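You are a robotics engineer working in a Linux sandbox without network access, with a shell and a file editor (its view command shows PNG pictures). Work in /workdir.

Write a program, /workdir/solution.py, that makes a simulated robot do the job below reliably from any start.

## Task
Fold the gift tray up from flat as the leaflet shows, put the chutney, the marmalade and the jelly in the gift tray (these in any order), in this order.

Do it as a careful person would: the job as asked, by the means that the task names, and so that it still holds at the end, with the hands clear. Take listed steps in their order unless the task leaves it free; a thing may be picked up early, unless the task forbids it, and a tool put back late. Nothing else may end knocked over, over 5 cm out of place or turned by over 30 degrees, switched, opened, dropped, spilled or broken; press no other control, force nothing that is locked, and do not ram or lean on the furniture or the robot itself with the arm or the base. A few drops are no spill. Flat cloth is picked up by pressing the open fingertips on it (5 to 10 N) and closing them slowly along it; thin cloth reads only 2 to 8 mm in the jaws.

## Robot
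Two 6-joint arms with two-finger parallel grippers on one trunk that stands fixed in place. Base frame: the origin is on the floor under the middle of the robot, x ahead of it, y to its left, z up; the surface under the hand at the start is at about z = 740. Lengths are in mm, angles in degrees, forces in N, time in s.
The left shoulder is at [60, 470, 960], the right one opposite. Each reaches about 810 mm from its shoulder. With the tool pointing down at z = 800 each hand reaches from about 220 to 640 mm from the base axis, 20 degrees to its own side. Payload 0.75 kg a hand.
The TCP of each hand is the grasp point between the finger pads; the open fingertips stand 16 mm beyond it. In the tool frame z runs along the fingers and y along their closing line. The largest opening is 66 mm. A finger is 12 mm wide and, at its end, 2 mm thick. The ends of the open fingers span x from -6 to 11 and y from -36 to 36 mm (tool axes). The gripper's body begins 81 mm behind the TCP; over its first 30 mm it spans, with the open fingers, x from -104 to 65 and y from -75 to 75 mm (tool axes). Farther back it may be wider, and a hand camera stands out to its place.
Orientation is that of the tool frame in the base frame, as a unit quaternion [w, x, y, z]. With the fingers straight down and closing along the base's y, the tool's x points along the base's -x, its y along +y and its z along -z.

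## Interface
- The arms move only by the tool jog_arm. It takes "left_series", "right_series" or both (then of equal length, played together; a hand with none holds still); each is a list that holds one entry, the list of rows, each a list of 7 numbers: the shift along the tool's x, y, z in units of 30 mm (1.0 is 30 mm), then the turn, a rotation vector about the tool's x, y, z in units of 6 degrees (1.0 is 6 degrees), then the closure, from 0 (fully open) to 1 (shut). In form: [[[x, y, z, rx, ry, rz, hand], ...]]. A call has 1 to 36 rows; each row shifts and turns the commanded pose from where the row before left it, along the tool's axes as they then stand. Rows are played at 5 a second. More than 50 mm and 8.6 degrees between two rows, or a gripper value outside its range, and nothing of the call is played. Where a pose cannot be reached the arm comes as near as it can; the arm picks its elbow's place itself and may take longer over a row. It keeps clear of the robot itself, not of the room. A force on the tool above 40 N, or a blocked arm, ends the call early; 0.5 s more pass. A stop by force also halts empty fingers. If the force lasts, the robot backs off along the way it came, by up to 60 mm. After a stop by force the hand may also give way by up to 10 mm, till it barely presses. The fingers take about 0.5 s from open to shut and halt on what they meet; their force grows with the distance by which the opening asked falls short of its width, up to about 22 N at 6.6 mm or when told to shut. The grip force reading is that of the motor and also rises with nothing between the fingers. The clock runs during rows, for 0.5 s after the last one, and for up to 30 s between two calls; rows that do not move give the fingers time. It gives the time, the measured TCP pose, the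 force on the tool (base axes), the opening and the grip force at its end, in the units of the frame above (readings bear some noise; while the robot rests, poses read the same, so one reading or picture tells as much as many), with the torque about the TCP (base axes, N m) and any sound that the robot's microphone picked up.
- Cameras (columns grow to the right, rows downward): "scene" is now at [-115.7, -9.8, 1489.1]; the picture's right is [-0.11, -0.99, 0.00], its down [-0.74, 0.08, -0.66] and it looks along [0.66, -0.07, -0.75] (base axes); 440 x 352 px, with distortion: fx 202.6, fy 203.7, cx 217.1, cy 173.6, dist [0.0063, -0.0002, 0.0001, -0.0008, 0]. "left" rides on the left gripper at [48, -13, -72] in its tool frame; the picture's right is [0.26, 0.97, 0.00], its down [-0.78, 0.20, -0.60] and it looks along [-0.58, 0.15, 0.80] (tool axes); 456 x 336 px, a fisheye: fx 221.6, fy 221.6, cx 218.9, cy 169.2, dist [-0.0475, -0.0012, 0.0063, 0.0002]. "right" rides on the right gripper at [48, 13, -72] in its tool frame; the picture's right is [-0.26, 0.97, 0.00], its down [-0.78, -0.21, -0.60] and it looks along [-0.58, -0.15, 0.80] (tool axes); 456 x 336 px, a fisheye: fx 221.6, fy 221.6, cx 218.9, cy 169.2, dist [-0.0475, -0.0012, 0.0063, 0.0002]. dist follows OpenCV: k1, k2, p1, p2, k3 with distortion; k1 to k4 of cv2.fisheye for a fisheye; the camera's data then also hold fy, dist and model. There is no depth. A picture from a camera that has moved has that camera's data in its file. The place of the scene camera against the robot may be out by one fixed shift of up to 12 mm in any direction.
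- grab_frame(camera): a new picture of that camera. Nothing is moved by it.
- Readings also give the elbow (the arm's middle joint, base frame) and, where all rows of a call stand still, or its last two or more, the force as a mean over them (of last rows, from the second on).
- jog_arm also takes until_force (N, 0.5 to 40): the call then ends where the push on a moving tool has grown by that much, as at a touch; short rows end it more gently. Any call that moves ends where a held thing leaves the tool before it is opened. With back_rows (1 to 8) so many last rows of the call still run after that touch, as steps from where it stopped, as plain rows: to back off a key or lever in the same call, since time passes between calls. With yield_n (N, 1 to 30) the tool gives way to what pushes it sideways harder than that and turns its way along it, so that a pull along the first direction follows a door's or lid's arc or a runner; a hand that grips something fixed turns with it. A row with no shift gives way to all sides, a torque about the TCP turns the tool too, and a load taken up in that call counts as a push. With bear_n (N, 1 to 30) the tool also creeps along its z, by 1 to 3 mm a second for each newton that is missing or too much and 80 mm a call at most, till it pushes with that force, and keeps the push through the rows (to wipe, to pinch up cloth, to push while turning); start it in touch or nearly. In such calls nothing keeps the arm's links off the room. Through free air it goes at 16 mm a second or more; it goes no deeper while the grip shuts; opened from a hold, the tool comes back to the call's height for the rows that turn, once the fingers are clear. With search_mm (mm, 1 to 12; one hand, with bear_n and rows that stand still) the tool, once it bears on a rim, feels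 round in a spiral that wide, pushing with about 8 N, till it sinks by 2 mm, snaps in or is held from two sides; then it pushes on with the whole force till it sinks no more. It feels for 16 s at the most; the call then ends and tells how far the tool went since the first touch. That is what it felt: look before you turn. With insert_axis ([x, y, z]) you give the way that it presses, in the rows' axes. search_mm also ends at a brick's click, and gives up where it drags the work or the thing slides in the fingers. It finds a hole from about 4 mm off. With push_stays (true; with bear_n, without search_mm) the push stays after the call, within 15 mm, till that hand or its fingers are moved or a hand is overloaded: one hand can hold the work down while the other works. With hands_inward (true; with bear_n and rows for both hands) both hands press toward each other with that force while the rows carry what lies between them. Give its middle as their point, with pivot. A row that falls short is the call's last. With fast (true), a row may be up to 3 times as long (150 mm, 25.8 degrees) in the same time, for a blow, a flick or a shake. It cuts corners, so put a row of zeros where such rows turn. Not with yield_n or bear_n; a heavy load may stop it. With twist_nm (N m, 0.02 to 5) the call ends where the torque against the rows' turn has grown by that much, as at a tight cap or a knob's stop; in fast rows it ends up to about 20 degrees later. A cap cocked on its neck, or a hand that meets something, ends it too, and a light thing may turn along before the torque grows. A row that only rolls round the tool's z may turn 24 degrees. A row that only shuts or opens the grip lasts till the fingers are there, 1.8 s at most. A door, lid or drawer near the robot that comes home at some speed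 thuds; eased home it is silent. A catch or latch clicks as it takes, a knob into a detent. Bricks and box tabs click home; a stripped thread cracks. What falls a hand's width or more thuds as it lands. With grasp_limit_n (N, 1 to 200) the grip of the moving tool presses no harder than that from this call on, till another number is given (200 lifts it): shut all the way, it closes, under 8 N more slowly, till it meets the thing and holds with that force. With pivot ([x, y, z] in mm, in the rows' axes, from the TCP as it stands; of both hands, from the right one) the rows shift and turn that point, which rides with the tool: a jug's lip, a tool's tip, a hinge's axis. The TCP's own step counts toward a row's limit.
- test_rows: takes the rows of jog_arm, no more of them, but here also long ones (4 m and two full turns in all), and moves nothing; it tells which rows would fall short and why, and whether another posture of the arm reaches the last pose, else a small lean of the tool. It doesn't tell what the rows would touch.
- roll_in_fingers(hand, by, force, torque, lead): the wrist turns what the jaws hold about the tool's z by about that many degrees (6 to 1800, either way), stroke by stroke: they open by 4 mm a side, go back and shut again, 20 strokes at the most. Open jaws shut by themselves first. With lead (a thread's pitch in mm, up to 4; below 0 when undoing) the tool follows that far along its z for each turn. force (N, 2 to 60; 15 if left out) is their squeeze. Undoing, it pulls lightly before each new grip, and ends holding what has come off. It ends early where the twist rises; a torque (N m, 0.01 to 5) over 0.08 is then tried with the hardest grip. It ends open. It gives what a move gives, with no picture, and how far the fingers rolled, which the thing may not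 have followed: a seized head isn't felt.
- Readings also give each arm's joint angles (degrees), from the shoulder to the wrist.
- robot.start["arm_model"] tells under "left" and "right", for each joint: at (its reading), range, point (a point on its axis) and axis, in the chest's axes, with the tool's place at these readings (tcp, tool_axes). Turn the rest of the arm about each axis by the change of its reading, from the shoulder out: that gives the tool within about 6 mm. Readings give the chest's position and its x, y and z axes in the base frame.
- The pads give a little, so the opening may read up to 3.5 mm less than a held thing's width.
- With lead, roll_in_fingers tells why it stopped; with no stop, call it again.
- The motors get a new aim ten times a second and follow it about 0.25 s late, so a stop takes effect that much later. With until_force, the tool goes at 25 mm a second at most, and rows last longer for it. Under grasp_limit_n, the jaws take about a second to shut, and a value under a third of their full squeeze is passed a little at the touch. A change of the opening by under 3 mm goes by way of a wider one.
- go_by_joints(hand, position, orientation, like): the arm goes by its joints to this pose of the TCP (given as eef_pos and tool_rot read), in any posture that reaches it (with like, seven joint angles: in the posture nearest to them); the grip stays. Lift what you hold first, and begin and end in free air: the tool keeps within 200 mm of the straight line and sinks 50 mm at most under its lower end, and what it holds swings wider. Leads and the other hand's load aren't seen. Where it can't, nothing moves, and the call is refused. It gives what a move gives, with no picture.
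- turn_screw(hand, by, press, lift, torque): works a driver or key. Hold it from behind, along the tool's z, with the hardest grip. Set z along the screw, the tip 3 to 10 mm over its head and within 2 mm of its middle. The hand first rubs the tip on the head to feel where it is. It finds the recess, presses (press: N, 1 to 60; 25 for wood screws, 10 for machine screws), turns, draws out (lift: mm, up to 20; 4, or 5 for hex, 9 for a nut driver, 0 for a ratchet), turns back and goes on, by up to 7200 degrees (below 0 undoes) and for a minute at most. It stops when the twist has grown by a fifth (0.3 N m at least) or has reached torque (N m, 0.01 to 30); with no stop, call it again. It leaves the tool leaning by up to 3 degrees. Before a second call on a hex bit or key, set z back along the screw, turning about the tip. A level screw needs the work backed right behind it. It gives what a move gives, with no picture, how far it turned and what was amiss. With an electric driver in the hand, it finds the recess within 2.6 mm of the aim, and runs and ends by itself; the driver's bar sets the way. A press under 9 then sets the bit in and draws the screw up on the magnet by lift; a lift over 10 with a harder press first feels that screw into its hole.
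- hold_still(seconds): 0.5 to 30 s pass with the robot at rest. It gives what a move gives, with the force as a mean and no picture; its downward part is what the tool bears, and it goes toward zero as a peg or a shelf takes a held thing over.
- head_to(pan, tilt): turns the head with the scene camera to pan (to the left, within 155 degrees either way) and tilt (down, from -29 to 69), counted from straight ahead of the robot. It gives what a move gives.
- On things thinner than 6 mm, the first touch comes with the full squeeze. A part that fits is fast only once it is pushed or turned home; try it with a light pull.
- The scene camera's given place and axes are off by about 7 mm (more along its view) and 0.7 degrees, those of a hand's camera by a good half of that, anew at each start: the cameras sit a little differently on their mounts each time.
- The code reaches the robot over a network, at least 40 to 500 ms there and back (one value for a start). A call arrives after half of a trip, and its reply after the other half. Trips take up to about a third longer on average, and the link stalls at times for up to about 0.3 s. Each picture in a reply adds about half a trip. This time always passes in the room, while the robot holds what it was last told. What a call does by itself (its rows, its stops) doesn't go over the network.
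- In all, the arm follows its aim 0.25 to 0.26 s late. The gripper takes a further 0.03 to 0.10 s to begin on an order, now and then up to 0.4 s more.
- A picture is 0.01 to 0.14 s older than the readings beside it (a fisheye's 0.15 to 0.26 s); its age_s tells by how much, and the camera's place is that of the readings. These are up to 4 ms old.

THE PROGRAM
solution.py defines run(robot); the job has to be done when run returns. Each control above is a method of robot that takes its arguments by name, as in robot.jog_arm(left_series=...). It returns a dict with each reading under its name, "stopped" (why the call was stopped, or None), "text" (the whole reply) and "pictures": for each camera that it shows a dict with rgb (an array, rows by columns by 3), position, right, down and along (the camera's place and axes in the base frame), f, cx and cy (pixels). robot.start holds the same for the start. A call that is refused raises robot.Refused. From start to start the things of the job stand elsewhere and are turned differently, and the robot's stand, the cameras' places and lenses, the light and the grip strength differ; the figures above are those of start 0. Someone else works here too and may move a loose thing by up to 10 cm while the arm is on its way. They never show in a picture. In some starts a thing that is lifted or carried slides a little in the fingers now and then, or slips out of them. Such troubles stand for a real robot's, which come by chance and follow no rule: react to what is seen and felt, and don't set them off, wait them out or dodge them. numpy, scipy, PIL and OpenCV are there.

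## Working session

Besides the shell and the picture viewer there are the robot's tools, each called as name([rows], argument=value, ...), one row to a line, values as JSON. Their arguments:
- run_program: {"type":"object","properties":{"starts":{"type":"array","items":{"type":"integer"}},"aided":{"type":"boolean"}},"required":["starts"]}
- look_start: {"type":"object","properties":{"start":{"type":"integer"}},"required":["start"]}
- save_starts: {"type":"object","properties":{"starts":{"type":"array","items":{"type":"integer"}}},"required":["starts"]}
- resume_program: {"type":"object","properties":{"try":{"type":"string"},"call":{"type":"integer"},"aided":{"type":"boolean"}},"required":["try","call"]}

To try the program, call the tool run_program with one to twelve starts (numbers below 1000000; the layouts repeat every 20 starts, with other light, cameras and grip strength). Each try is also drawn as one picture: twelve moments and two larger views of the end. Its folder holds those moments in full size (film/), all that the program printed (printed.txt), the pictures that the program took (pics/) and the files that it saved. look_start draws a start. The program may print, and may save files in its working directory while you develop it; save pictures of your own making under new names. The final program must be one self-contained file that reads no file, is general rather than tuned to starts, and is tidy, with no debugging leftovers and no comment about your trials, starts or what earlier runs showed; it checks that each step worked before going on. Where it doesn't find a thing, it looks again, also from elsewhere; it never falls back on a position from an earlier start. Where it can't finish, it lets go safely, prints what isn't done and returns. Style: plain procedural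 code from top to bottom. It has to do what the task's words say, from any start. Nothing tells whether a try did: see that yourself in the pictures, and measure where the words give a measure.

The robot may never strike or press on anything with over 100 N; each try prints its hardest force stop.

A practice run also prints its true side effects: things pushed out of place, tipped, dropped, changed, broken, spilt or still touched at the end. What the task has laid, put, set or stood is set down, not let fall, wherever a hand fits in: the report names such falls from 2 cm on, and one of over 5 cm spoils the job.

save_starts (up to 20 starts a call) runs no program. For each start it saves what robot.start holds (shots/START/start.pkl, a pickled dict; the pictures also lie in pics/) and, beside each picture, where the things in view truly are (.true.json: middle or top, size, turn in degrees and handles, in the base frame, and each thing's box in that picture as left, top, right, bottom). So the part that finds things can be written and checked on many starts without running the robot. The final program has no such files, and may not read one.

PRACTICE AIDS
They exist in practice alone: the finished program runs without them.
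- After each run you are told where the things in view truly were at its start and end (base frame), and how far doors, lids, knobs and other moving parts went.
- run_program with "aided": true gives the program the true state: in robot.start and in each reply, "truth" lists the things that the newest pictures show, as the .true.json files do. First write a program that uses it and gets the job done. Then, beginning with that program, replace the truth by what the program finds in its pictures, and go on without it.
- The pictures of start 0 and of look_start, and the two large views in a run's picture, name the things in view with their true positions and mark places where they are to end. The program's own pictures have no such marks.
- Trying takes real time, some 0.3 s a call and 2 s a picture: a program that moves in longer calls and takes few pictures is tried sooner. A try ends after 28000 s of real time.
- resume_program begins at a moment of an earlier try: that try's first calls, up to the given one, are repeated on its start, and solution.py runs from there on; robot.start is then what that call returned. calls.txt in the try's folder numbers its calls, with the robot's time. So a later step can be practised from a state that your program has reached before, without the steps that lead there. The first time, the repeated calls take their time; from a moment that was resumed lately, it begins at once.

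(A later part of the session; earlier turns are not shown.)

```bash
cd /workdir; cat src/a_kin.py src/b_move.py
```

```text
import copy
import re
from contextlib import suppress

import cv2
import numpy as np
from scipy.spatial.transform import Rotation

TABLE = 740.0
SIGNS = (-1, 1)
HANDS = ("left", "right")
SIDE = {"left": 1, "right": -1}
OTHER = {"left": "right", "right": "left"}
TIP = np.array([4.3, 0.0, 16.0])
UP = np.array([0.0, 0.0, 1.0])
DOWN = np.diag([-1.0, 1.0, -1.0])
UPPER_ARM = np.array([59.55, 0.0, 300.0])
FOREARM = 300.0
WRIST_TO_TIP = TIP + [0, 0, 199.75]
GRIPPER_BODY = np.array([(x, y, -81) for x in (-104, 65) for y in (-75, 75)]) - TIP


def vec(*values):
    return np.array(values, float)


def unit(v):
    return np.asarray(v, float) / max(np.linalg.norm(v), 1e-9)


def apart(a, b):
    """Distance as seen from above."""
    return np.linalg.norm((a - b)[:2])


def on_table(point):
    return vec(point[0], point[1], TABLE)


def rot(axis, degrees):
    """Rotation about the x, y or z axis."""
    c, s = np.cos(np.radians(degrees)), np.sin(np.radians(degrees))
    if axis == "x":
        return np.array([[1, 0, 0], [0, c, -s], [0, s, c]])
    if axis == "y":
        return np.array([[c, 0, s], [0, 1, 0], [-s, 0, c]])
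    return np.array([[c, -s, 0], [s, c, 0], [0, 0, 1]])


def from_rotvec(v):
    return cv2.Rodrigues(np.asarray(v, float))[0]


def to_rotvec(R):
    return Rotation.from_matrix(R).as_rotvec()


def shoulder(hand):
    return vec(60, 470 * SIDE[hand], 960)


def forward(hand, q):
    """Fingertip place, tool axes, joint points and joint axes at these joint angles."""
    R0 = rot("z", q[0])
    R2 = R0 @ rot("y", q[1] + q[2] - 90)
    R3 = R2 @ rot("x", q[3])
    R = R3 @ rot("y", q[4]) @ rot("x", q[5]) @ rot("y", 90)
    base = shoulder(hand)
    elbow = base + R0 @ rot("y", q[1]) @ UPPER_ARM
    wrist = elbow + FOREARM * R2[:, 0]
    points = np.array([base, base, elbow, wrist, wrist, wrist])
    axes = np.array([UP, R0[:, 1], R0[:, 1], R2[:, 0], R3[:, 1], R[:, 2]])
    return wrist + R @ WRIST_TO_TIP, R, points, axes


def inverse(hand, tip, R):
    """Joint angles (elbow up) that bring the fingertips to this pose."""
    w = tip - R @ WRIST_TO_TIP - shoulder(hand)
    upper = np.linalg.norm(UPPER_ARM)
    d = min(np.linalg.norm(w), upper + FOREARM - 0.5)
    kink = np.degrees(np.arctan2(UPPER_ARM[0], UPPER_ARM[2]))
    rise = np.degrees(np.arctan2(w[2], np.hypot(w[0], w[1])))
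    a = np.degrees(np.arccos((upper ** 2 + d ** 2 - FOREARM ** 2) / (2 * upper * d)))
    b = np.degrees(np.arccos((FOREARM ** 2 + d ** 2 - upper ** 2) / (2 * FOREARM * d)))
    q0 = np.degrees(np.arctan2(w[1], w[0]))
    q1 = 90 - kink - rise - a
    q2 = 90 + b - rise - q1
    M = (rot("z", q0) @ rot("y", q1 + q2 - 90)).T @ R @ rot("y", -90)
    wrist = [np.arctan2(M[1, 0], -M[2, 0]), np.arccos(np.clip(M[0, 0], -1, 1)), np.arctan2(M[0, 1], M[0, 2])]
    return np.r_[q0, q1, q2, np.degrees(wrist)]


def spare_reach(hand, tip, R):
    return 572 - np.linalg.norm(tip - R @ WRIST_TO_TIP - shoulder(hand))


def ease(hand, tip, R):
    """How far a pose is from the end of the arm's reach (mm) and from the wrist's awkward angles (degrees)."""
    roll, pitch = inverse(hand, tip, R)[3:5]
    return min(spare_reach(hand, tip, R), pitch - 8, 105 - abs(roll))


def bearing(hand, point):
    """The direction from the shoulder to a point, in degrees."""
    x, y, _ = point - shoulder(hand)
    return np.degrees(np.arctan2(y, x))


def within_reach(hand, tip, R):
    """The same tool axes, leaning to the hand's own side as far as it takes to get there and the table allows."""
    for _ in range(30):
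        leaning = rot("x", -SIDE[hand]) @ R
        if spare_reach(hand, tip, R) > 14 or (GRIPPER_BODY @ leaning[2]).min() < 8:
            break
        R = leaning
    return R


def joint_torques(hand, q, force):
    """Joint torques (N m) of a force at the fingertips."""
    tip, _, points, axes = forward(hand, q)
    return np.cross(axes, tip - points) @ force / 1000


STIFFNESS = vec(0.75, 4.6, 3.9, 1.36, 0.65, 0.18)
FRICTION = {"left": vec(0.31, 0.68, 0.56, 0.2, 0.2, 0.36), "right": vec(0.27, 0.84, 0.58, 0.2, 0.2, 0.34)}
SAG = vec(0, 0.15, 0.2, 0.7, 0.5, 0)

world = {}
arms = {}


class Trouble(Exception):
    """A step of the job did not work."""


def note(reply):
    world["reply"] = reply
    world["clicks"] += str(reply.get("heard")).count("click")
    return reply


def reading(hand):
    """Fingertip pose as the motors read it."""
    w, x, y, z = world["reply"][hand + "_tool_rot"]
    R = Rotation.from_quat([x, y, z, w]).as_matrix()
    return np.array(world["reply"][hand + "_eef_pos"], float) + R @ TIP, R


def sag(hand, q):
    _, R, points, axes = forward(hand, q)
    links = [(0.8, 0.3 * points[1] + 0.7 * points[2], 1), (0.75, (points[2] + points[3]) / 2, 2),
             (0.85, points[3] + 90 * R[:, 2] - 12 * R[:, 0], 5)]
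    return SAG * sum(mass * 0.00981 * np.cross(axes, at - points)[:, 2] * (np.arange(6) <= last)
                     for mass, at, last in links)


def take_stock(hand):
    """Make the hand's present pose its goal, and tell the robot so unless the other hand is too near for that."""
    q = inverse(hand, *reading(hand))
    arms[hand].update(goal=true_pose(hand), q=q, way=np.zeros(6), push=np.zeros(3))
    with suppress(world["robot"].Refused):
        command(hand, forward(hand, q + sag(hand, q))[:2])


def true_pose(hand):
    tip, R = reading(hand)
    return tip + arms[hand]["shift"], arms[hand]["twist"] @ R


def correct(hand, shift, twist):
    """Take in how far the hand truly lies from where it is read."""
    arm = arms[hand]
    tip, R = arm["goal"]
    arm.update(goal=(tip + shift - arm["shift"], twist @ arm["twist"].T @ R), shift=shift, twist=twist)


def aim_for(hand, tip, R, gap, push):
    """Joint aims and opening that bring the soft arm to a pose, against its friction and sag, pushing with a force."""
    arm = arms[hand]
    q = inverse(hand, tip - arm["shift"], arm["twist"].T @ R)
    flex = 0.3 * joint_torques(hand, q, push - arm["push"]) / STIFFNESS
    arm["way"] = np.clip(arm["way"] + (q - arm["q"] + flex) / 0.05, -1, 1)
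    arm.update(q=q, goal=(tip, R), gap=gap, push=push)
    return np.r_[q + sag(hand, q) + FRICTION[hand] * arm["way"] + arm["bias"] + joint_torques(hand, q, push) / STIFFNESS, gap]


def row_between(hand, pose, aim):
    (old_tip, old_R), (tip, R) = pose, forward(hand, aim)[:2]
    shift = old_R.T @ (tip - R @ TIP - old_tip + old_R @ TIP)
    return np.r_[shift / 30, np.degrees(to_rotvec(old_R.T @ R)) / 6, np.clip(1 - aim[6] / 66, 0, 1)]


def to(tip=None, R=None, gap=None, push=None, step=30.0, rows=1):
    """One leg of a path; what is left out stays as it is."""
    return {"tip": tip, "R": R, "gap": gap, "push": push, "step": step, "rows": rows}


def waypoints(hand, legs):
    tip, R = arms[hand]["goal"]
    gap, push = arms[hand]["gap"], arms[hand]["push"]
    points = []
    for leg in legs:
        tip1, R1, gap1, push1 = [old if leg[key] is None else leg[key]
                                 for key, old in (("tip", tip), ("R", R), ("gap", gap), ("push", push))]
        turn = to_rotvec(R.T @ R1)
        n = int(np.ceil(max(leg["rows"], np.linalg.norm(tip1 - tip) / leg["step"], np.degrees(np.linalg.norm(turn)) / 5.5)))
        for t in np.arange(1, n + 1) / n:
            points.append((tip + t * (tip1 - tip), R @ from_rotvec(t * turn), gap + t * (gap1 - gap), push + t * (push1 - push)))
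        tip, R, gap, push = tip1, R1, gap1, push1
    return points


def command(hand, pose):
    """Tell the robot the hand's commanded pose outright, keeping the arm's posture."""
    tip, R = pose
    x, y, z, w = Rotation.from_matrix(R).as_quat()
    note(world["robot"].go_by_joints(hand=hand, position=(tip - R @ TIP).tolist(), orientation=[w, x, y, z],
                                     like=list(world["reply"][hand + "_joint angles"])))
    arms[hand]["command"] = pose


def move_both(paths):
    """Play a path for each hand named."""
    carrying = any(holds_jar(hand) for hand in paths)
    points = {hand: waypoints(hand, legs) for hand, legs in paths.items()}
    rows, poses = {hand: [] for hand in paths}, {hand: [] for hand in paths}
    for i in range(max(len(p) for p in points.values())):
        aims = {hand: aim_for(hand, *p[min(i, len(p) - 1)]) for hand, p in points.items()}
        steps = [row_between(hand, arms[hand]["command"], aim) for hand, aim in aims.items()]
        parts = 1 + int(max(max(np.linalg.norm(step[:3]) / 1.5, np.linalg.norm(step[3:6]) / 1.25) for step in steps))
        for hand, aim in aims.items():
            before = np.r_[inverse(hand, *arms[hand]["command"]), aim[6]]
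            for between in np.linspace(before, aim, parts + 1)[1:]:
                rows[hand].append(row_between(hand, arms[hand]["command"], between).tolist())
                arms[hand]["command"] = forward(hand, between)[:2]
                poses[hand].append(arms[hand]["command"])
    ends = {hand: arms[hand]["command"] for hand in HANDS}
    done = 0
    while done < max(len(r) for r in rows.values()):
        reply = note(world["robot"].jog_arm(**{hand + "_series": [r[done:done + 36]] for hand, r in rows.items()}))
        trouble = reply["stopped"] or ("a pose is out of reach" if "out of reach" in reply["text"] else None)
        if not trouble:
            done += 36
            continue
        for hand in HANDS:
            arms[hand]["command"] = reading(hand)
        # Card that slides out from between the fingers stops the rows too, but is no mishap.
        if carrying or "left the tool" not in trouble:
            raise Trouble(trouble)
        done += int(re.search(r"stopped in row (\d+)", reply["text"])[1])
        for hand in sorted(HANDS, key=lambda hand: hand in paths):
            command(hand, poses[hand][done - 1] if hand in paths else ends[hand])
    for hand in HANDS:
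        arms[hand]["command"] = ends[hand]


def move(hand, *legs):
    move_both({hand: legs})


def jaws(hand, gap):
    arms[hand]["gap"] = gap
    note(world["robot"].jog_arm(**{hand + "_series": [[[0, 0, 0, 0, 0, 0, 1 - gap / 66]]]}))


def width(hand):
    return world["reply"][hand + "_width"]


def holds_jar(hand):
    return arms[hand]["gap"] == 0 and 38 < width(hand) < 53


def settle(hand, within=1.0, tries=3):
    """Trim the command till the readings show the fingertips at their goal."""
    arm = arms[hand]
    for _ in range(tries):
        if np.linalg.norm(true_pose(hand)[0] - arm["goal"][0]) < within:
            return
        q = inverse(hand, *reading(hand))
        lag = inverse(hand, *arm["command"]) - q - sag(hand, q) - FRICTION[hand] * arm["way"]
        arm["bias"] = np.clip(arm["bias"] + 0.7 * (lag - arm["bias"]), -0.7, 0.7)
        arm["q"] = q
        move(hand, to(rows=2))


def rest_at(hand, tip):
    """Take the place where a contact has halted the fingertips as their goal."""
    arm = arms[hand]
    arm["goal"] = (tip, arm["goal"][1])
    arm["q"] = inverse(hand, tip - arm["shift"], arm["twist"].T @ arm["goal"][1])
```

```bash
cd /workdir; cat src/c_cam.py src/d_model.py
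```

```text
def camera_of(picture):
    axes = np.array([picture["right"], picture["down"], picture["along"]], float).T
    return np.array(picture["position"], float), Rotation.from_matrix(axes).as_matrix()


def to_pixels(picture, points):
    """Pixels of points given in the camera's axes."""
    k = picture["dist"]
    x, y, z = np.moveaxis(points, -1, 0)
    if picture["model"] == "fisheye":
        r = np.maximum(np.hypot(x, y), 1e-9)
        t = np.minimum(np.arctan2(r, z), 1.9)
        scale = t * (1 + k[0] * t ** 2 + k[1] * t ** 4 + k[2] * t ** 6 + k[3] * t ** 8) / r
        u, v = x * scale, y * scale
    else:
        x, y = x / np.maximum(z, 1), y / np.maximum(z, 1)
        r2 = np.minimum(x * x + y * y, 6)
        scale = 1 + k[0] * r2 + k[1] * r2 ** 2 + k[4] * r2 ** 3
        u = x * scale + 2 * k[2] * x * y + k[3] * (r2 + 2 * x * x)
        v = y * scale + 2 * k[3] * x * y + k[2] * (r2 + 2 * y * y)
    return np.stack([picture["f"] * u + picture["cx"], picture["fy"] * v + picture["cy"]], -1)


def project(picture, camera, points):
    return to_pixels(picture, (np.asarray(points, float) - camera[0]) @ camera[1])


def rays(picture, pixels):
    """Unit rays of pixels, in the camera's axes."""
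    K = np.array([[picture["f"], 0, picture["cx"]], [0, picture["fy"], picture["cy"]], [0, 0, 1]], float)
    undistort = cv2.fisheye.undistortPoints if picture["model"] == "fisheye" else cv2.undistortPoints
    flat = undistort(np.array(pixels, float).reshape(-1, 1, 2), K, np.array(picture["dist"], float)).reshape(-1, 2)
    d = np.c_[flat, np.ones(len(flat))]
    return d / np.linalg.norm(d, axis=1, keepdims=True)


def sample(image, pixels):
    pixels = np.asarray(pixels, np.float32)
    flat = pixels if pixels.ndim == 3 else pixels[None]
    values = cv2.remap(image, flat[..., 0], flat[..., 1], cv2.INTER_LINEAR)
    return values if pixels.ndim == 3 else values[0]


# The tray's axes: x across it, away from the robot; y along it, to the left; z up from the table.
HALF_WIDTH, HALF_LENGTH, EAR_CREASE = 59.0, 120.8, 117.3
WALL, RIM, INNER, CARD = 45.0, 6.8, 43.0, 3.0
WOOD = (0.2, -0.27)
END = ("outer", "rim", "inner")
CREASES = ([("wall", sx) for sx in SIGNS] + [("ear", sx, sy) for sx in SIGNS for sy in SIGNS]
           + [(name, sy) for sy in SIGNS for name in END])
SHAPES = {"floor": [(-59, -120.8), (59, -120.8), (59, 120.8), (-59, 120.8)],
          "wall": [(0, -117.3), (45, -117.3), (45, 117.3), (0, 117.3)],
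          "ear": [(0, 3), (48, 3), (51.5, 6.5), (51.5, 26), (29, 41.5), (0, 43.5)],
          "outer": [(0, -60.5), (45, -60.5), (45, 60.5), (0, 60.5)],
          "rim": [(0, -56.7), (6.8, -56.7), (6.8, 56.7), (0, 56.7)],
          "inner": [(0, -56.7), (43, -53.5), (43, -42.5), (45.7, -40.5), (45.7, -21.5), (43, -19.5),
                    (43, 19.5), (45.7, 21.5), (45.7, 40.5), (43, 42.5), (43, 53.5), (0, 56.7)]}
# The angles that a crease is looked for at; an end's three creases go together.
STATES = {"wall": [[a] for a in (0, 8, 16, 26, 38, 50, 62, 74, 85)],
          "outer": [[a, 0, 0] for a in (0, 10, 20, 35)] + [[50, rim, inner] for rim in (8, 30, 54) for inner in (5, 30, 55)] + [[90, 90, 90]]}


def panels(angles):
    """Origin, outward axis and axis along the crease of the floor and of each crease's panel."""
    found = {("floor",): (vec(0, 0, CARD / 2), vec(1, 0, 0), vec(0, 1, 0))}
    a = dict(zip(CREASES, np.radians(angles)))
    for sx in SIGNS:
        c, s = np.cos(a["wall", sx]), np.sin(a["wall", sx])
        origin, rise, inward = vec(sx * HALF_WIDTH, 0, CARD / 2), vec(sx * c, 0, s), vec(-sx * s, 0, c)
        found["wall", sx] = origin, rise, vec(0, 1, 0)
        for sy in SIGNS:
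            out = vec(0, sy, 0) * np.cos(a["ear", sx, sy]) + inward * np.sin(a["ear", sx, sy])
            found["ear", sx, sy] = origin + vec(0, sy * EAR_CREASE, 0), out, rise
    for sy in SIGNS:
        origin, turned = vec(0, sy * HALF_LENGTH, CARD / 2), 0.0
        for name, length in (("outer", WALL), ("rim", RIM), ("inner", INNER)):
            turned += a[name, sy]
            out = vec(0, sy * np.cos(turned), np.sin(turned))
            found[name, sy] = origin, out, vec(1, 0, 0)
            origin = origin + length * out
    return np.array([found[key] for key in [("floor",)] + CREASES])


def edge_marks(spacing, start):
    """Points along the panels' edges: panel number, place on the panel, outward normal, whether the edge is a crease."""
    marks = []
    for number, key in enumerate([("floor",)] + CREASES):
        shape = np.array(SHAPES[key[0]], float)
        for a, b in zip(shape, np.roll(shape, -1, 0)):
            n, d = max(1, int(np.linalg.norm(b - a) / spacing)), unit(b - a)
            crease = {"floor": True, "wall": d[1] < 0.5, "ear": d[1] < -0.99, "inner": d[1] < -0.99}.get(key[0], d[0] == 0)
            marks += [(number, *(a + (b - a) * (i + start) / n), d[1], -d[0], crease) for i in range(n)]
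    return np.array(marks)


MARKS, RINGS = edge_marks(4.5, 0.5), edge_marks(16, 0)


def mark_points(marks, angles):
    frames = panels(angles)[marks[:, 0].astype(int)]
    return frames[:, 0] + marks[:, 1:2] * frames[:, 1] + marks[:, 2:3] * frames[:, 2], frames


def silhouette(picture, camera, angles):
    mask = np.zeros(picture["rgb"].shape[:2], np.uint8)
    pixels = np.round(project(picture, camera, mark_points(RINGS, angles)[0]) * 8).astype(np.int32)
    for number in range(len(CREASES) + 1):
        cv2.fillPoly(mask, [pixels[RINGS[:, 0] == number]], 1, shift=3)
    return mask


def ramp(values, low, high):
    return np.clip((values - low) / (high - low), 0, 1)


def colour_layers(picture):
    """The picture's channels, its brightness, and where it shows the middle of the table, neither dark nor burnt out."""
    r, g, b = cv2.split(cv2.GaussianBlur(picture["rgb"].astype(np.float32), (0, 0), 0.8) + 3)
    light, (place, axes) = r / np.percentile(r, 88), camera_of(picture)
    sights = (rays(picture, np.indices(r.shape)[::-1].transpose(1, 2, 0)) @ axes.T).reshape(*r.shape, 3)
    ground = place + sights * (TABLE - place[2]) / np.minimum(sights[..., 2:], -0.01)
    return r, g, b, light, (light > 0.6) & (g < 250) & (np.abs(ground[..., 0] - 480) < 200) & (np.abs(ground[..., 1]) < 400)


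def measure_cast(picture):
    """How much redder and bluer than it is a camera shows the table's wood."""
    r, g, b, _, plain = colour_layers(picture)
    red, blue = np.log(r / g) - WOOD[0], np.log(b / g) - WOOD[1]
    bluer = np.percentile(np.r_[blue[plain], 0], 20)
    return np.median(np.r_[red[plain & (np.abs(blue - bluer) < 0.05) & (r < 252)], 0]), bluer


def add_colours(picture, cast):
    """Per pixel: brightness, redness and blueness against the wood, and how much it looks like card."""
    r, g, b, light, plain = colour_layers(picture)
    red, blue = np.log(r / g) - cast[0], np.log(b / g) - cast[1]
    wood = plain & (blue < -0.17)
    wood_red, wood_blue = (np.median(red[wood]), np.median(blue[wood])) if wood.sum() > 2000 else WOOD
    full = np.clip(np.median(np.r_[blue[plain & (blue > wood_blue + 0.1)] - wood_blue, 0.25]), 0.15, 0.25)
    # Card that is lit only by the wood's glow shows redder and less blue.
    pink = ramp(blue - wood_blue + 1.2 * np.maximum(red - 0.39, 0), 0, full)
    pink = np.minimum(pink, np.maximum(ramp(b, 222, 250), ramp(g, 256, 250)))
    pink *= 0.5 + 0.5 * np.maximum(ramp(red, 0.1, 0.15), ramp(r, 240, 252))
    glare = (pink > 0.25) & (g > 200) & (red < 0.5 * np.median(np.r_[red[(pink > 0.7) & (light > 0.6)], 0]) - 0.03)
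    if picture["model"] == "fisheye":
        light[cv2.morphologyEx(np.uint8(glare), cv2.MORPH_OPEN, np.ones((3, 3))) > 0] = 0.35
    picture.update(light=light, shade=np.log(g + 17), tones=np.log(cv2.GaussianBlur(np.float32(picture["rgb"]), (0, 0), 0.9) + 20),
                   red=(red - max(wood_red, 0.17)) / (4 * full), blue=(blue - wood_blue) / (4 * full), pink=np.float32(pink),
                   card=np.float32((2 * ramp(pink, 0.35, 0.75) - 1) * (cv2.erode(light, np.ones((3, 3))) > 0.4)))
    return picture


def agreement(picture, camera, angles):
    """Pixels of card that the model covers, less the other pixels that it covers."""
    return float(picture["card"][silhouette(picture, camera, angles) > 0].sum())


def search_place(picture, camera, angles, steps):
    """Slide and spin the camera over the model till they agree best."""
    best = agreement(picture, camera, angles)
    for step in steps:
        for _ in range(6):
            pivot = vec(*np.clip(camera[0][:2], -60, 60), 0)
            tries = [(camera[0] + step * vec(x, y, 0), camera[1]) for x in (-1, 0, 1) for y in (-1, 0, 1) if x or y]
            tries += [(pivot + R @ (camera[0] - pivot), R @ camera[1]) for R in (rot("z", s * step / 2.5) for s in SIGNS)]
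            scores = [agreement(picture, other, angles) for other in tries]
            if max(scores) <= best:
                break
            best, camera = max(scores), tries[np.argmax(scores)]
    return camera


def search_creases(picture, camera, angles, creases):
    """Change a crease's state where another one, with its own best camera place, agrees clearly better."""
    for key in [key for key in creases if key[0] in STATES]:
        first = CREASES.index(key)
        tries = [np.r_[angles[:first], state, angles[first + len(state):]] for state in STATES[key[0]]]
        best = max(((search_place(picture, camera, other, (8, 4, 2)), other) for other in tries), key=lambda pair: agreement(picture, *pair))
        if agreement(picture, *best) > 1.003 * agreement(picture, camera, angles):
            camera, angles = best
    return camera, angles


def measure_ear(picture, camera, angles, key):
    """An ear stands before other card, so its angle is told by the shading at its edges."""
    number = CREASES.index(key)
    marks = MARKS[(MARKS[:, 0] == number + 1) & (MARKS[:, 5] == 0) & (MARKS[:, 2] > 8)]
    edges = np.minimum(cv2.morphologyEx(picture["shade"], cv2.MORPH_GRADIENT, np.ones((5, 5))), 0.4)
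    lit = np.float32(cv2.erode(cv2.dilate(picture["light"], np.ones((5, 5))), np.ones((11, 11))) > 0.33)

    def contrast(a):
        pixels = project(picture, camera, mark_points(marks, np.r_[angles[:number], a, angles[number + 1:]])[0])
        return sample(edges * lit, pixels).sum() / (sample(lit, pixels).sum() + 3) * (1.2 if a > 70 else 1)

    return max((-36, -20, 0, 20, 45, 80, 85, 90), key=contrast)


def outline_matches(picture, camera, angles, reach):
    """Where the card's outline is seen near where the model puts it."""
    points, frames = mark_points(MARKS, angles)
    pixels = project(picture, camera, points)
    along = project(picture, camera, points + 0.5 * (MARKS[:, 3:4] * frames[:, 2] - MARKS[:, 4:5] * frames[:, 1])) - pixels
    normals = along[:, ::-1] * [1, -1] / np.maximum(np.linalg.norm(along, axis=1, keepdims=True), 1e-6)
    outward = project(picture, camera, points + 0.5 * (MARKS[:, 3:4] * frames[:, 1] + MARKS[:, 4:5] * frames[:, 2])) - pixels
    normals *= np.where(np.sum(normals * outward, 1) < 0, -1, 1)[:, None]
    across = np.cross(frames[:, 1], frames[:, 2])
    lifted = project(picture, camera, points + CARD / 2 * across) - pixels
    # A cut edge isn't pink, so there the outline is that of the face turned to the camera.
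    face = np.sign(np.where(MARKS[:, 5], np.sum(lifted * normals, 1), np.sum(across * (camera[0] - points), 1)))
    pixels = pixels + face[:, None] * lifted
    mask = silhouette(picture, camera, angles).astype(np.float32)
    free = np.all([sample(mask, pixels + beyond) < 0.2 for beyond in (2.5 * normals, 5 * normals, 2.5 * normals + 8 * outward)], 0)
    steps = np.arange(-reach - 4, reach + 5)
    lines = pixels[:, None] + steps[None, :, None] * normals[:, None]
    lit = cv2.erode(sample(picture["light"], lines), np.ones((1, 9), np.uint8)) > 0.4
    drop = cv2.filter2D(sample(picture["pink"], lines), -1, vec(0.2, 0.4, 0.4, 0, -0.4, -0.4, -0.2)[None])
    score = np.where(lit & (np.abs(steps) <= reach), drop * (1 - 0.3 * np.abs(steps) / reach), 0)
    best = np.clip(np.argmax(score, 1), 1, len(steps) - 2)
    before, peak, after = [drop[np.arange(len(best)), best + i] for i in (-1, 0, 1)]
    offset = steps[best] + np.clip(0.5 * (after - before) / np.maximum(2 * peak - before - after, 1e-3), -1, 1)
    seen = free & (score.max(1) > 0.25)
    return {"marks": MARKS[seen], "face": face[seen], "normals": normals[seen], "visible": np.sum(seen | free & lit[:, reach + 4]),
            "pixels": (pixels + offset[:, None] * normals)[seen]}


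def outline_errors(picture, camera, angles, found):
    points, frames = mark_points(found["marks"], angles)
    points = points + CARD / 2 * found["face"][:, None] * np.cross(frames[:, 1], frames[:, 2])
    return np.sum((project(picture, camera, points) - found["pixels"]) * found["normals"], 1)


def fit_outline(picture, camera, angles, doubt, reaches):
    """Camera pose (tray axes) and crease angles that lay the model on the picture; doubt: how far each may be off."""
    def unpack(x):
        x = x * doubt
        return (camera[0] + x[:3], from_rotvec(np.radians(x[3:6])) @ camera[1]), angles + x[6:]

    x = np.zeros(len(doubt))
    for reach in reaches:
        found = outline_matches(picture, *unpack(x), reach)
        for _ in range(3):
            error = outline_errors(picture, *unpack(x), found)
            J = np.array([(outline_errors(picture, *unpack(x + 0.01 * e), found) - error) / 0.01 if d else 0 * error
                          for e, d in zip(np.eye(len(x)), doubt)]).T
            weight = 1 / (1 + (error / (0.3 * reach)) ** 2) / (0.3 * reach) ** 2
            x = x - np.linalg.solve(J.T @ (J * weight[:, None]) + np.eye(len(x)), J.T @ (weight * error) + x)
    good = np.sum(np.abs(outline_errors(picture, *unpack(x), found)) < 1.5)
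    return {"camera": unpack(x)[0], "angles": unpack(x)[1], "good": good, "share": good / max(found["visible"], 1)}
```

```bash
cd /workdir; cat src/e_look.py src/f_hands.py
```

```text
JAR_RADIUS, LID_RADIUS, JAR_HEIGHT = 23.5, 22.3, 62.0
JARS = ("chutney", "marmalade", "jelly")
FINGER_EDGE = np.array([[-16.7, 33, -60.2], [-5, 33, 0], [4.9, 32.7, 0], [13.7, 52, -43.2]])


def at(x, y, z):
    """A point given in the tray's axes."""
    return world["origin"] + world["axes"] @ vec(x, y, z)


def facing(spin, lean_x=0.0, lean_y=0.0):
    """Tool axes: spun about the vertical, the body leaning toward the tray's x and y."""
    return world["axes"] @ rot("y", lean_x) @ rot("x", -lean_y) @ rot("z", spin) @ DOWN


def in_tray(point):
    return (point - world["origin"]) @ world["axes"]


def angle(*key):
    return world["angles"][CREASES.index(key)]


def walls_up():
    return max(angle("wall", sx) for sx in SIGNS) > 30


def expect(key, *angles):
    first = CREASES.index(key)
    world["angles"][first:first + len(angles)] = angles


def yaw_of(R):
    return np.degrees(np.arctan2(R[1, 0] - R[0, 1], R[0, 0] + R[1, 1]))


def grab(camera):
    return add_colours(world["robot"].grab_frame(camera=camera)["pictures"][camera], world["casts"][camera])


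def calibrate_camera(hand, picture):
    """The camera's pose on the gripper, from where the open fingers show in its picture."""
    tip, R = reading(hand)
    place, axes = camera_of(picture)
    camera = (R.T @ (place - tip), R.T @ axes)
    points, ways = [], []
    for sy in SIGNS:
        edge = FINGER_EDGE * [1, sy, 1]
        for a, b, n in zip(edge, edge[1:], (20, 8, 20)):
            points += [a + (b - a) * (i + 1) / (n + 1) for i in range(n)]
            ways += [sy * unit(b - a)] * n
    points = np.array(points)
    along = project(picture, camera, points + ways) - project(picture, camera, points)
    normals = along[:, ::-1] * [1, -1] / np.linalg.norm(along, axis=1, keepdims=True)
    best = np.zeros(3)
    for step, blur in ((2, 3), (0.6, 1.5), (0.15, 0.8)):
        light = cv2.GaussianBlur(np.clip(picture["light"], 0.25, 0.7), (0, 0), blur)
        shifts = best + step * np.mgrid[-6:7, -6:7, -6:7].reshape(3, -1).T
        pixels = project(picture, camera, points - shifts[:, None])
        contrast = sample(light, pixels + (blur + 0.7) * normals) - sample(light, pixels - (blur + 0.7) * normals)
        best = shifts[np.argmax(contrast.mean(1))]
    arms[hand]["camera"] = (camera[0] + best, camera[1])


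def hand_camera(hand):
    tip, R = true_pose(hand)
    return tip + R @ arms[hand]["camera"][0], R @ arms[hand]["camera"][1]


def hide_jars(picture, camera, feet):
    """Leave the jars out of what the picture tells about the card."""
    ring = [(JAR_RADIUS + 6) * rot("z", a)[0] + z * UP for a in range(0, 360, 20) for z in (0, JAR_HEIGHT + 4)]
    for foot in feet:
        seen = (foot + ring - camera[0]) @ camera[1]
        if seen[:, 2].min() > 0:
            hull = cv2.convexHull(to_pixels(picture, seen).astype(np.int32))
            for layer in ("light", "card"):
                cv2.fillConvexPoly(picture[layer], hull, 0)


def look(hand, creases=(), close=False):
    """Find the tray with a hand's camera: its place, its creases' angles, and the hand's true height and lean."""
    arm, picture = arms[hand], grab(hand)
    if not close:
        height, *lean = np.median(arm["errors"], 0)
        correct(hand, height * UP, from_rotvec(lean))
    place, axes = hand_camera(hand)
    hide_jars(picture, (place, axes), world["jars"].values())
    camera, angles = (in_tray(place), world["axes"].T @ axes), world["angles"]
    known = 1 / min(len(arm["errors"]) ** 2, 3 if creases and not walls_up() else 10)
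    doubt = vec(4, 4, 1, 0.2, 0.2, 0.5) if close else vec(10, 10, 10 * known, 3 * known, 3 * known, 3)

    def fit_from(camera, start):
        loose = [0 if key[0] != "wall" and a > 70 else 12 if key in creases else 0 if abs(a) < 3 else 1.5 for key, a in zip(CREASES, start)]
        fit = fit_outline(picture, camera, start, np.r_[doubt, loose], (20, 12, 8, 5, 3, 3)[close:])
        return {**fit, "merit": fit["good"] * fit["share"] ** 2 * (1 if start is angles else 0.85)}

    guesses = [(camera, angles)]
    if not close:
        guesses.append((search_place(picture, camera, angles, (16, 8, 4, 2)), angles))
    if creases:
        guesses.append(search_creases(picture, *guesses[-1], 2 * creases))
    fit = max((fit_from(*guess) for guess in guesses), key=lambda fit: fit["merit"])
    points, share = (20, 0.4) if apart(fit["camera"][0], camera[0]) < 8 and len(world["seated"]) == 2 else (30, 0.6)
    if fit["good"] < points or fit["share"] < share:
        raise Trouble(f"the {hand} camera doesn't make out the tray")
    R = fit["camera"][1] @ arm["camera"][1].T
    tip = fit["camera"][0] - R @ arm["camera"][0]
    read_tip, read_R = reading(hand)
    if "yaw" in world and len(arm["spins"]) < 7:
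        arm["spins"].append(np.clip(world["yaw"] - yaw_of(read_R @ R.T), -7, 7))
    axes = rot("z", yaw_of(read_R @ R.T) + np.median(arm["spins"] or [0]))
    shift, twist = (TABLE + tip[2] - read_tip[2]) * UP, axes @ R @ read_R.T
    world.update(origin=read_tip + shift - axes @ tip, axes=axes, angles=fit["angles"])
    for key in creases:
        if key[0] == "ear":
            expect(key, measure_ear(picture, fit["camera"], fit["angles"], key))
    arm["errors"] = [np.r_[shift[2], to_rotvec(twist)]] + [error for error in arm["errors"] if error.any()]
    correct(hand, shift, twist)
    return fit


def from_above(picture, camera, image, xs, ys, z):
    """A layer of the picture, laid on a level plane: rows by x, columns by y."""
    grid = np.stack(np.meshgrid(xs, ys, [z], indexing="ij"), -1)[:, :, 0]
    return sample(image, project(picture, camera, grid))


def fit_tray(picture, origin, R):
    """From a guess, how well the tray stands out in a picture of the scene camera, and its origin and axes."""
    place, axes = camera_of(picture)
    camera = search_place(picture, ((place - origin) @ R, R.T @ axes), world["angles"], (16, 8, 4))
    camera = fit_outline(picture, camera, world["angles"], np.r_[40, 40, 6, 0.5, 0.5, 4, np.zeros(len(CREASES))], (5, 3, 3))["camera"]
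    mask = silhouette(picture, camera, world["angles"])
    core, ring = cv2.erode(mask, np.ones((3, 3))) > 0, cv2.dilate(mask, np.ones((11, 11))) > mask
    card = (picture["pink"] > 0.55) & (picture["light"] > 0.25)
    score = np.mean(card[core]) - np.mean(picture["card"][ring] > 0) if core.sum() > 700 else 0
    sights = (vec([0, 100, 0], [0, -100, 0]) - camera[0]) @ camera[1] @ axes.T
    left, right = place + sights * (TABLE - place[2]) / sights[:, 2:]
    return score, (left + right) / 2, rot("z", np.degrees(np.arctan2(right[0] - left[0], left[1] - right[1])))


def find_tray(picture):
    """The best fit of the tray, from its last known place and from the large pink patches not far from it."""
    xs, ys = np.arange(200, 760, 4.0), np.arange(-560, 560, 4.0)
    card = from_above(picture, camera_of(picture), picture["card"], xs, ys, TABLE) > 0
    _, labels, stats, _ = cv2.connectedComponentsWithStats(cv2.morphologyEx(np.uint8(card), cv2.MORPH_OPEN, np.ones((5, 5))))
    guesses = [(world["origin"], world["axes"])] if "origin" in world else []
    for label in 1 + np.argsort(-stats[1:, cv2.CC_STAT_AREA])[:3]:
        i, j = np.nonzero(labels == label)
        middle, along = vec(xs[i].mean(), ys[j].mean(), TABLE), np.linalg.eigh(np.cov(i, j))[1][:, 1]
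        if apart(middle, world.get("origin", middle)) < 180:
            guesses.append((middle, rot("z", np.degrees(np.arctan2(along[1], along[0])) % 180 - 90)))
    return max((fit_tray(picture, *guess) for guess in guesses), key=lambda fit: fit[0], default=(0, None, None))


def find_table_edge(picture):
    """How far ahead the table begins: the first dark line on the way from the tray to the robot."""
    xs = np.arange(world["origin"][0], 190, -2.0)
    light = from_above(picture, camera_of(picture), picture["light"], xs, np.arange(-280, 280, 8.0), TABLE) + 0.02
    fall = np.median(light[6:] / light[:-6], axis=1)
    first = np.argmax(np.r_[fall[:-1] < 0.85, True])
    return xs[first + np.argmin(fall[first:first + 6]) + 3]


def lid_colour(picture, name):
    red, blue = picture["red"], picture["blue"]
    depth, steps, hue = {"chutney": (red, (0.22, 0.37, 0.55, 1.2), ramp(blue, 0.0, 0.12) * ramp(blue - 0.4 * red, 0.32, 0.2)),
                         "marmalade": (red - 0.3 * blue, (0.07, 0.2, 0.32, 0.8), ramp(blue, 0.14, 0.06) * ramp(red + 0.6 * blue, 0.65, 0.5)),
                         "jelly": (blue - 0.25 * picture["light"], (0.12, 0.21, 0.33, 0.8), ramp(blue - red, 0.03, 0.15) * ramp(red, -0.1, 0.0))}[name]
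    return (np.interp(depth, steps, (0, 0.6, 1, 1.8)) * hue * ramp(picture["light"], 0.2, 0.3)).astype(np.float32)


def find_lid(picture, camera, name, xs, ys):
    """Where on a grid a disc of the lid's colour stands out most, its last known place being favoured, and how well."""
    colour = from_above(picture, camera, lid_colour(picture, name), xs, ys, TABLE + JAR_HEIGHT)
    n = int(45 / (xs[1] - xs[0]))
    x, y = np.mgrid[-n:n + 1, -n:n + 1] * (xs[1] - xs[0])
    spots = [np.hypot(x, y) < LID_RADIUS] + [np.hypot(x - 37 * np.cos(a), y - 37 * np.sin(a)) < 8 for a in np.arange(12) * np.pi / 6]
    disc, *ring = [cv2.filter2D(colour, -1, spot / spot.sum()) for spot in spots]
    score = disc - np.maximum(np.mean(ring, 0), np.minimum(ring[:6], ring[6:]).max(0))
    last = world["jars"].get(name, 0 * UP)
    i, j = np.unravel_index(np.argmax(score + 0.12 * (np.hypot(xs[:, None] - last[0], ys - last[1]) < 50)), score.shape)
    return vec(xs[i], ys[j], TABLE), score[i, j]


def edge_strength(picture, camera, points, across):
    """How much the colour changes across these points."""
    inside, outside = [sample(picture["tones"], project(picture, camera, points + s * across)) for s in SIGNS]
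    return np.sqrt(np.minimum(np.linalg.norm(inside - outside, axis=2), 0.8))


def fit_lid(picture, camera, foot, lower=6):
    """Lay an upright jar's rim on the picture's colour edges; gives the jar's foot and how clearly the rim is seen."""
    ways = np.array([rot("z", a)[0] for a in range(0, 360, 8)])
    weight = np.where(ways @ (camera[0] - foot) < JAR_RADIUS, 1, 0.3)
    for step, blur, levels in ((2.0, 1.8, lower // 2), (0.6, 1.2, 3)):
        feet = foot + step * np.mgrid[-6:7, -6:7, -levels:4].reshape(3, -1).T
        clearness = edge_strength(picture, camera, feet[:, None] + JAR_HEIGHT * UP + LID_RADIUS * ways, blur * ways) @ weight / weight.sum()
        foot = feet[np.argmax(clearness)]
    return foot, clearness.max()


def fit_heading(picture, camera, colour, middle, heading, step, n):
    """The best place near this one for a jar lying with its lid this way: by its outline, its lid's colour and its dark neck."""
    axis, sight = rot("z", heading)[:, 0], camera[0] - middle
    side = unit(np.cross(axis, sight))

    def radial(degrees):
        return np.cos(np.radians(degrees)) * np.cross(side, axis) + np.sin(np.radians(degrees)) * side

    marks = [(along, 22.5, a, 0) for along in (-24, -18, -12, -6, 0, 21, 25, 29) for a in (-81, 81)]
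    marks += [(19, LID_RADIUS, a, -1) for a in range(-60, 61, 12)]
    marks += [(along, r, a + 180 * (sight @ axis / along > 1), np.sign(along)) for along, r in ((-29, 20.5), (30.5, 22)) for a in range(-75, 76, 15)]
    along, r, a, end = np.array(marks).T[..., None]
    ways = np.where(end, np.cross(radial(a + 90), sight), radial(a))
    ways *= (1 + step / 2) / np.linalg.norm(ways, axis=1, keepdims=True)
    middles = (middle + step * np.mgrid[-n:n + 1, -n:n + 1, 0:1].reshape(3, -1).T)[:, None]
    band = radial(np.linspace(-52, 52, 7)[:, None])
    lid, neck, label = [project(picture, camera, middles + s * axis + radius * band) for s, radius in ((25, 22), (14, 19), (-12, 23))]
    darker = (sample(picture["tones"], label) - sample(picture["tones"], neck))[..., 0].mean(1)
    score = edge_strength(picture, camera, middles + along * axis + r * radial(a), ways).mean(1)
    score += 0.3 * np.minimum(sample(colour, lid) - 0.6, 0).mean(1) + 0.2 * np.minimum(darker - 0.5, 0)
    return score.max(), middles[np.argmax(score), 0], heading


def fit_lying(picture, camera, name, near):
    """Lay a jar on its side on the picture; gives how clearly it is seen, its middle, and the heading of its lid."""
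    colour = lid_colour(picture, name)
    fits = [fit_heading(picture, camera, colour, near + JAR_RADIUS * UP, heading, 3, 18) for heading in range(0, 360, 12)]
    fits = [fit_heading(picture, camera, colour, middle, heading + turn, 1.2, 4)
            for _, middle, heading in sorted(fits, key=lambda fit: fit[0])[-5:] for turn in range(-8, 9, 4)]
    return max(fits, key=lambda fit: fit[0])


def look_at_jar(hand, name):
    """Find a jar, upright or lying, with a hand's camera; gives how far it is from where it was thought to be."""
    picture, camera, near = grab(hand), hand_camera(hand), world["jars"][name]
    rest, fits = copy.deepcopy(picture), []
    while len(fits) < 3 and all(clearness < 0.6 for _, clearness in fits):
        foot, score = find_lid(rest, camera, name, near[0] + np.arange(-120, 121, 2.0), near[1] + np.arange(-120, 121, 2.0))
        fits.append(fit_lid(picture, camera, foot + 4 * unit((foot - camera[0]) * [1, 1, 0])) if score > 0.15 else (foot, 0))
        hide_jars(rest, camera, [foot])
    foot, clearness = max(fits, key=lambda fit: fit[1])
    lying, middle, heading = fit_lying(picture, camera, name, on_table(fits[0][0])) if clearness < 0.7 else (0, None, None)
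    if lying > max(0.48, clearness - 0.08):
        world["jars"][name], world["lying"][name] = on_table(middle), rot("z", heading)[:, 0]
    elif clearness > 0.45:
        world["jars"][name] = on_table(foot)
        world["lying"].pop(name, None)
        correct(hand, arms[hand]["shift"] + (TABLE - foot[2]) * UP, arms[hand]["twist"])
    else:
        raise Trouble(f"the {hand} camera doesn't see the {name}")
    return apart(world["jars"][name], near)


def find_jars(picture):
    feet, camera = {}, camera_of(picture)
    for name in ("jelly", "chutney", "marmalade"):
        foot, score = find_lid(picture, camera, name, np.arange(world["edge"] - 15, 760, 3.0), np.arange(-620, 620, 3.0))
        if score > 0.35:
            feet[name] = foot + 7 * unit((foot - camera[0]) * [1, 1, 0])
            hide_jars(picture, camera, [feet[name]])
    return feet


def survey():
    """Find the tray and the jars with the scene camera, turning the head if one is missing."""
    missing = {"tray", *JARS}
    for head in (None, (0, 52), (25, 48), (-25, 48)):
        if head:
            note(world["robot"].head_to(pan=head[0], tilt=head[1]))
        picture = grab("scene")
        score, origin, axes = find_tray(picture)
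        if score < 0.55:
            continue
        if "origin" not in world or apart(origin, world["origin"]) > 35 or abs(yaw_of(axes.T @ world["axes"])) > 8:
            world.update(origin=origin, axes=axes)
        world.setdefault("edge", find_table_edge(picture))
        feet = find_jars(picture)
        world["jars"].update({name: foot + world["origin"] - origin for name, foot in feet.items()})
        world.update(view=picture, yaw=yaw_of(axes))
        missing -= {"tray", *feet, *world["lying"]}
        if not missing:
            return
    # A jar that has been seen before is looked for again by the hand that takes it.
    if missing - set(world["jars"]):
        raise Trouble("the tray or a jar is not to be seen")


def route(hand, tip, R, gap=66):
    """The legs to a pose, by way of a height that clears the jars and the wrist's mid-range."""
    here, here_R = arms[hand]["goal"]
    start, end = [vec(point[0], point[1], max(point[2], TABLE + 105)) for point in (here, tip)]
    halfway = [to((start + end) / 2, DOWN, gap)] if abs(yaw_of(R @ DOWN) - yaw_of(here_R @ DOWN)) > 120 else []
    return [to(push=0 * UP, rows=3 if arms[hand]["push"].any() else 1), to(start, step=15),
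            *halfway, to(end, R, gap), to(tip, step=15), to(rows=2)]


def route_aside(hand):
    return route(hand, vec(300, 430 * SIDE[hand], 960), DOWN)


def hover(hand, tip, R):
    """Go to a pose over the tray and find the tray from there."""
    origin, axes = world["origin"], world["axes"]
    move(hand, *route(hand, tip, R))
    look(hand)
    if np.linalg.norm(world["origin"] - origin) > 45 or abs(yaw_of(axes.T @ world["axes"])) > 12:
        raise Trouble("the tray has been moved")


def touch(hand, tip, force):
    """Lower the fingertips on what lies at this point, take that for their true height, and press."""
    move(hand, to(tip + 3 * UP, step=4), to(tip - 2 * UP, push=-6 * UP, rows=4), to())
    above = true_pose(hand)[0][2] - tip[2]
    if above > 12:
        raise Trouble(f"something is under the {hand} hand")
    if above > -5:
        correct(hand, arms[hand]["shift"] - above * UP, arms[hand]["twist"])
        rest_at(hand, tip)
    move(hand, to(tip, push=-force * UP, rows=2))


def hold(hand, x, y, force, lean_x=0, lean_y=30):
    """Press the card to the table with closed fingers."""
    R = within_reach(hand, at(x, y, 0), rot("y", lean_x) @ rot("x", -lean_y * SIDE[hand]) @ DOWN)
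    hover(hand, at(x, y, 75), R)
    move(hand, to(at(x, y, 60), within_reach(hand, at(x, y, 0), R), 0, rows=3), to(at(x, y, 15), step=12))
    touch(hand, at(x, y, CARD), force)


def over_end(hand):
    """The pose over the hand's end of the tray from which its camera sees all of the card."""
    return at(0, 190 * SIDE[hand], 85), facing(-90 * SIDE[hand])


def inspect(hand, creases=()):
    """Let the tray go and measure these creases."""
    move_both({hand: route(hand, *over_end(hand)), OTHER[hand]: route_aside(OTHER[hand])})
    world.pop("yaw", None)
    look(hand, creases)


def let_go():
    """After a mishap: ease off, open the fingers unless one would be driven into the table, and rise."""
    for hand in HANDS:
        take_stock(hand)
        if abs(arms[hand]["goal"][1][2, 1]) < 0.3 or width(hand) > 30:
            jaws(hand, 66)
    for hand in sorted(HANDS, key=width, reverse=True):
        move(hand, *route(hand, *arms[hand]["goal"])[:2])
```

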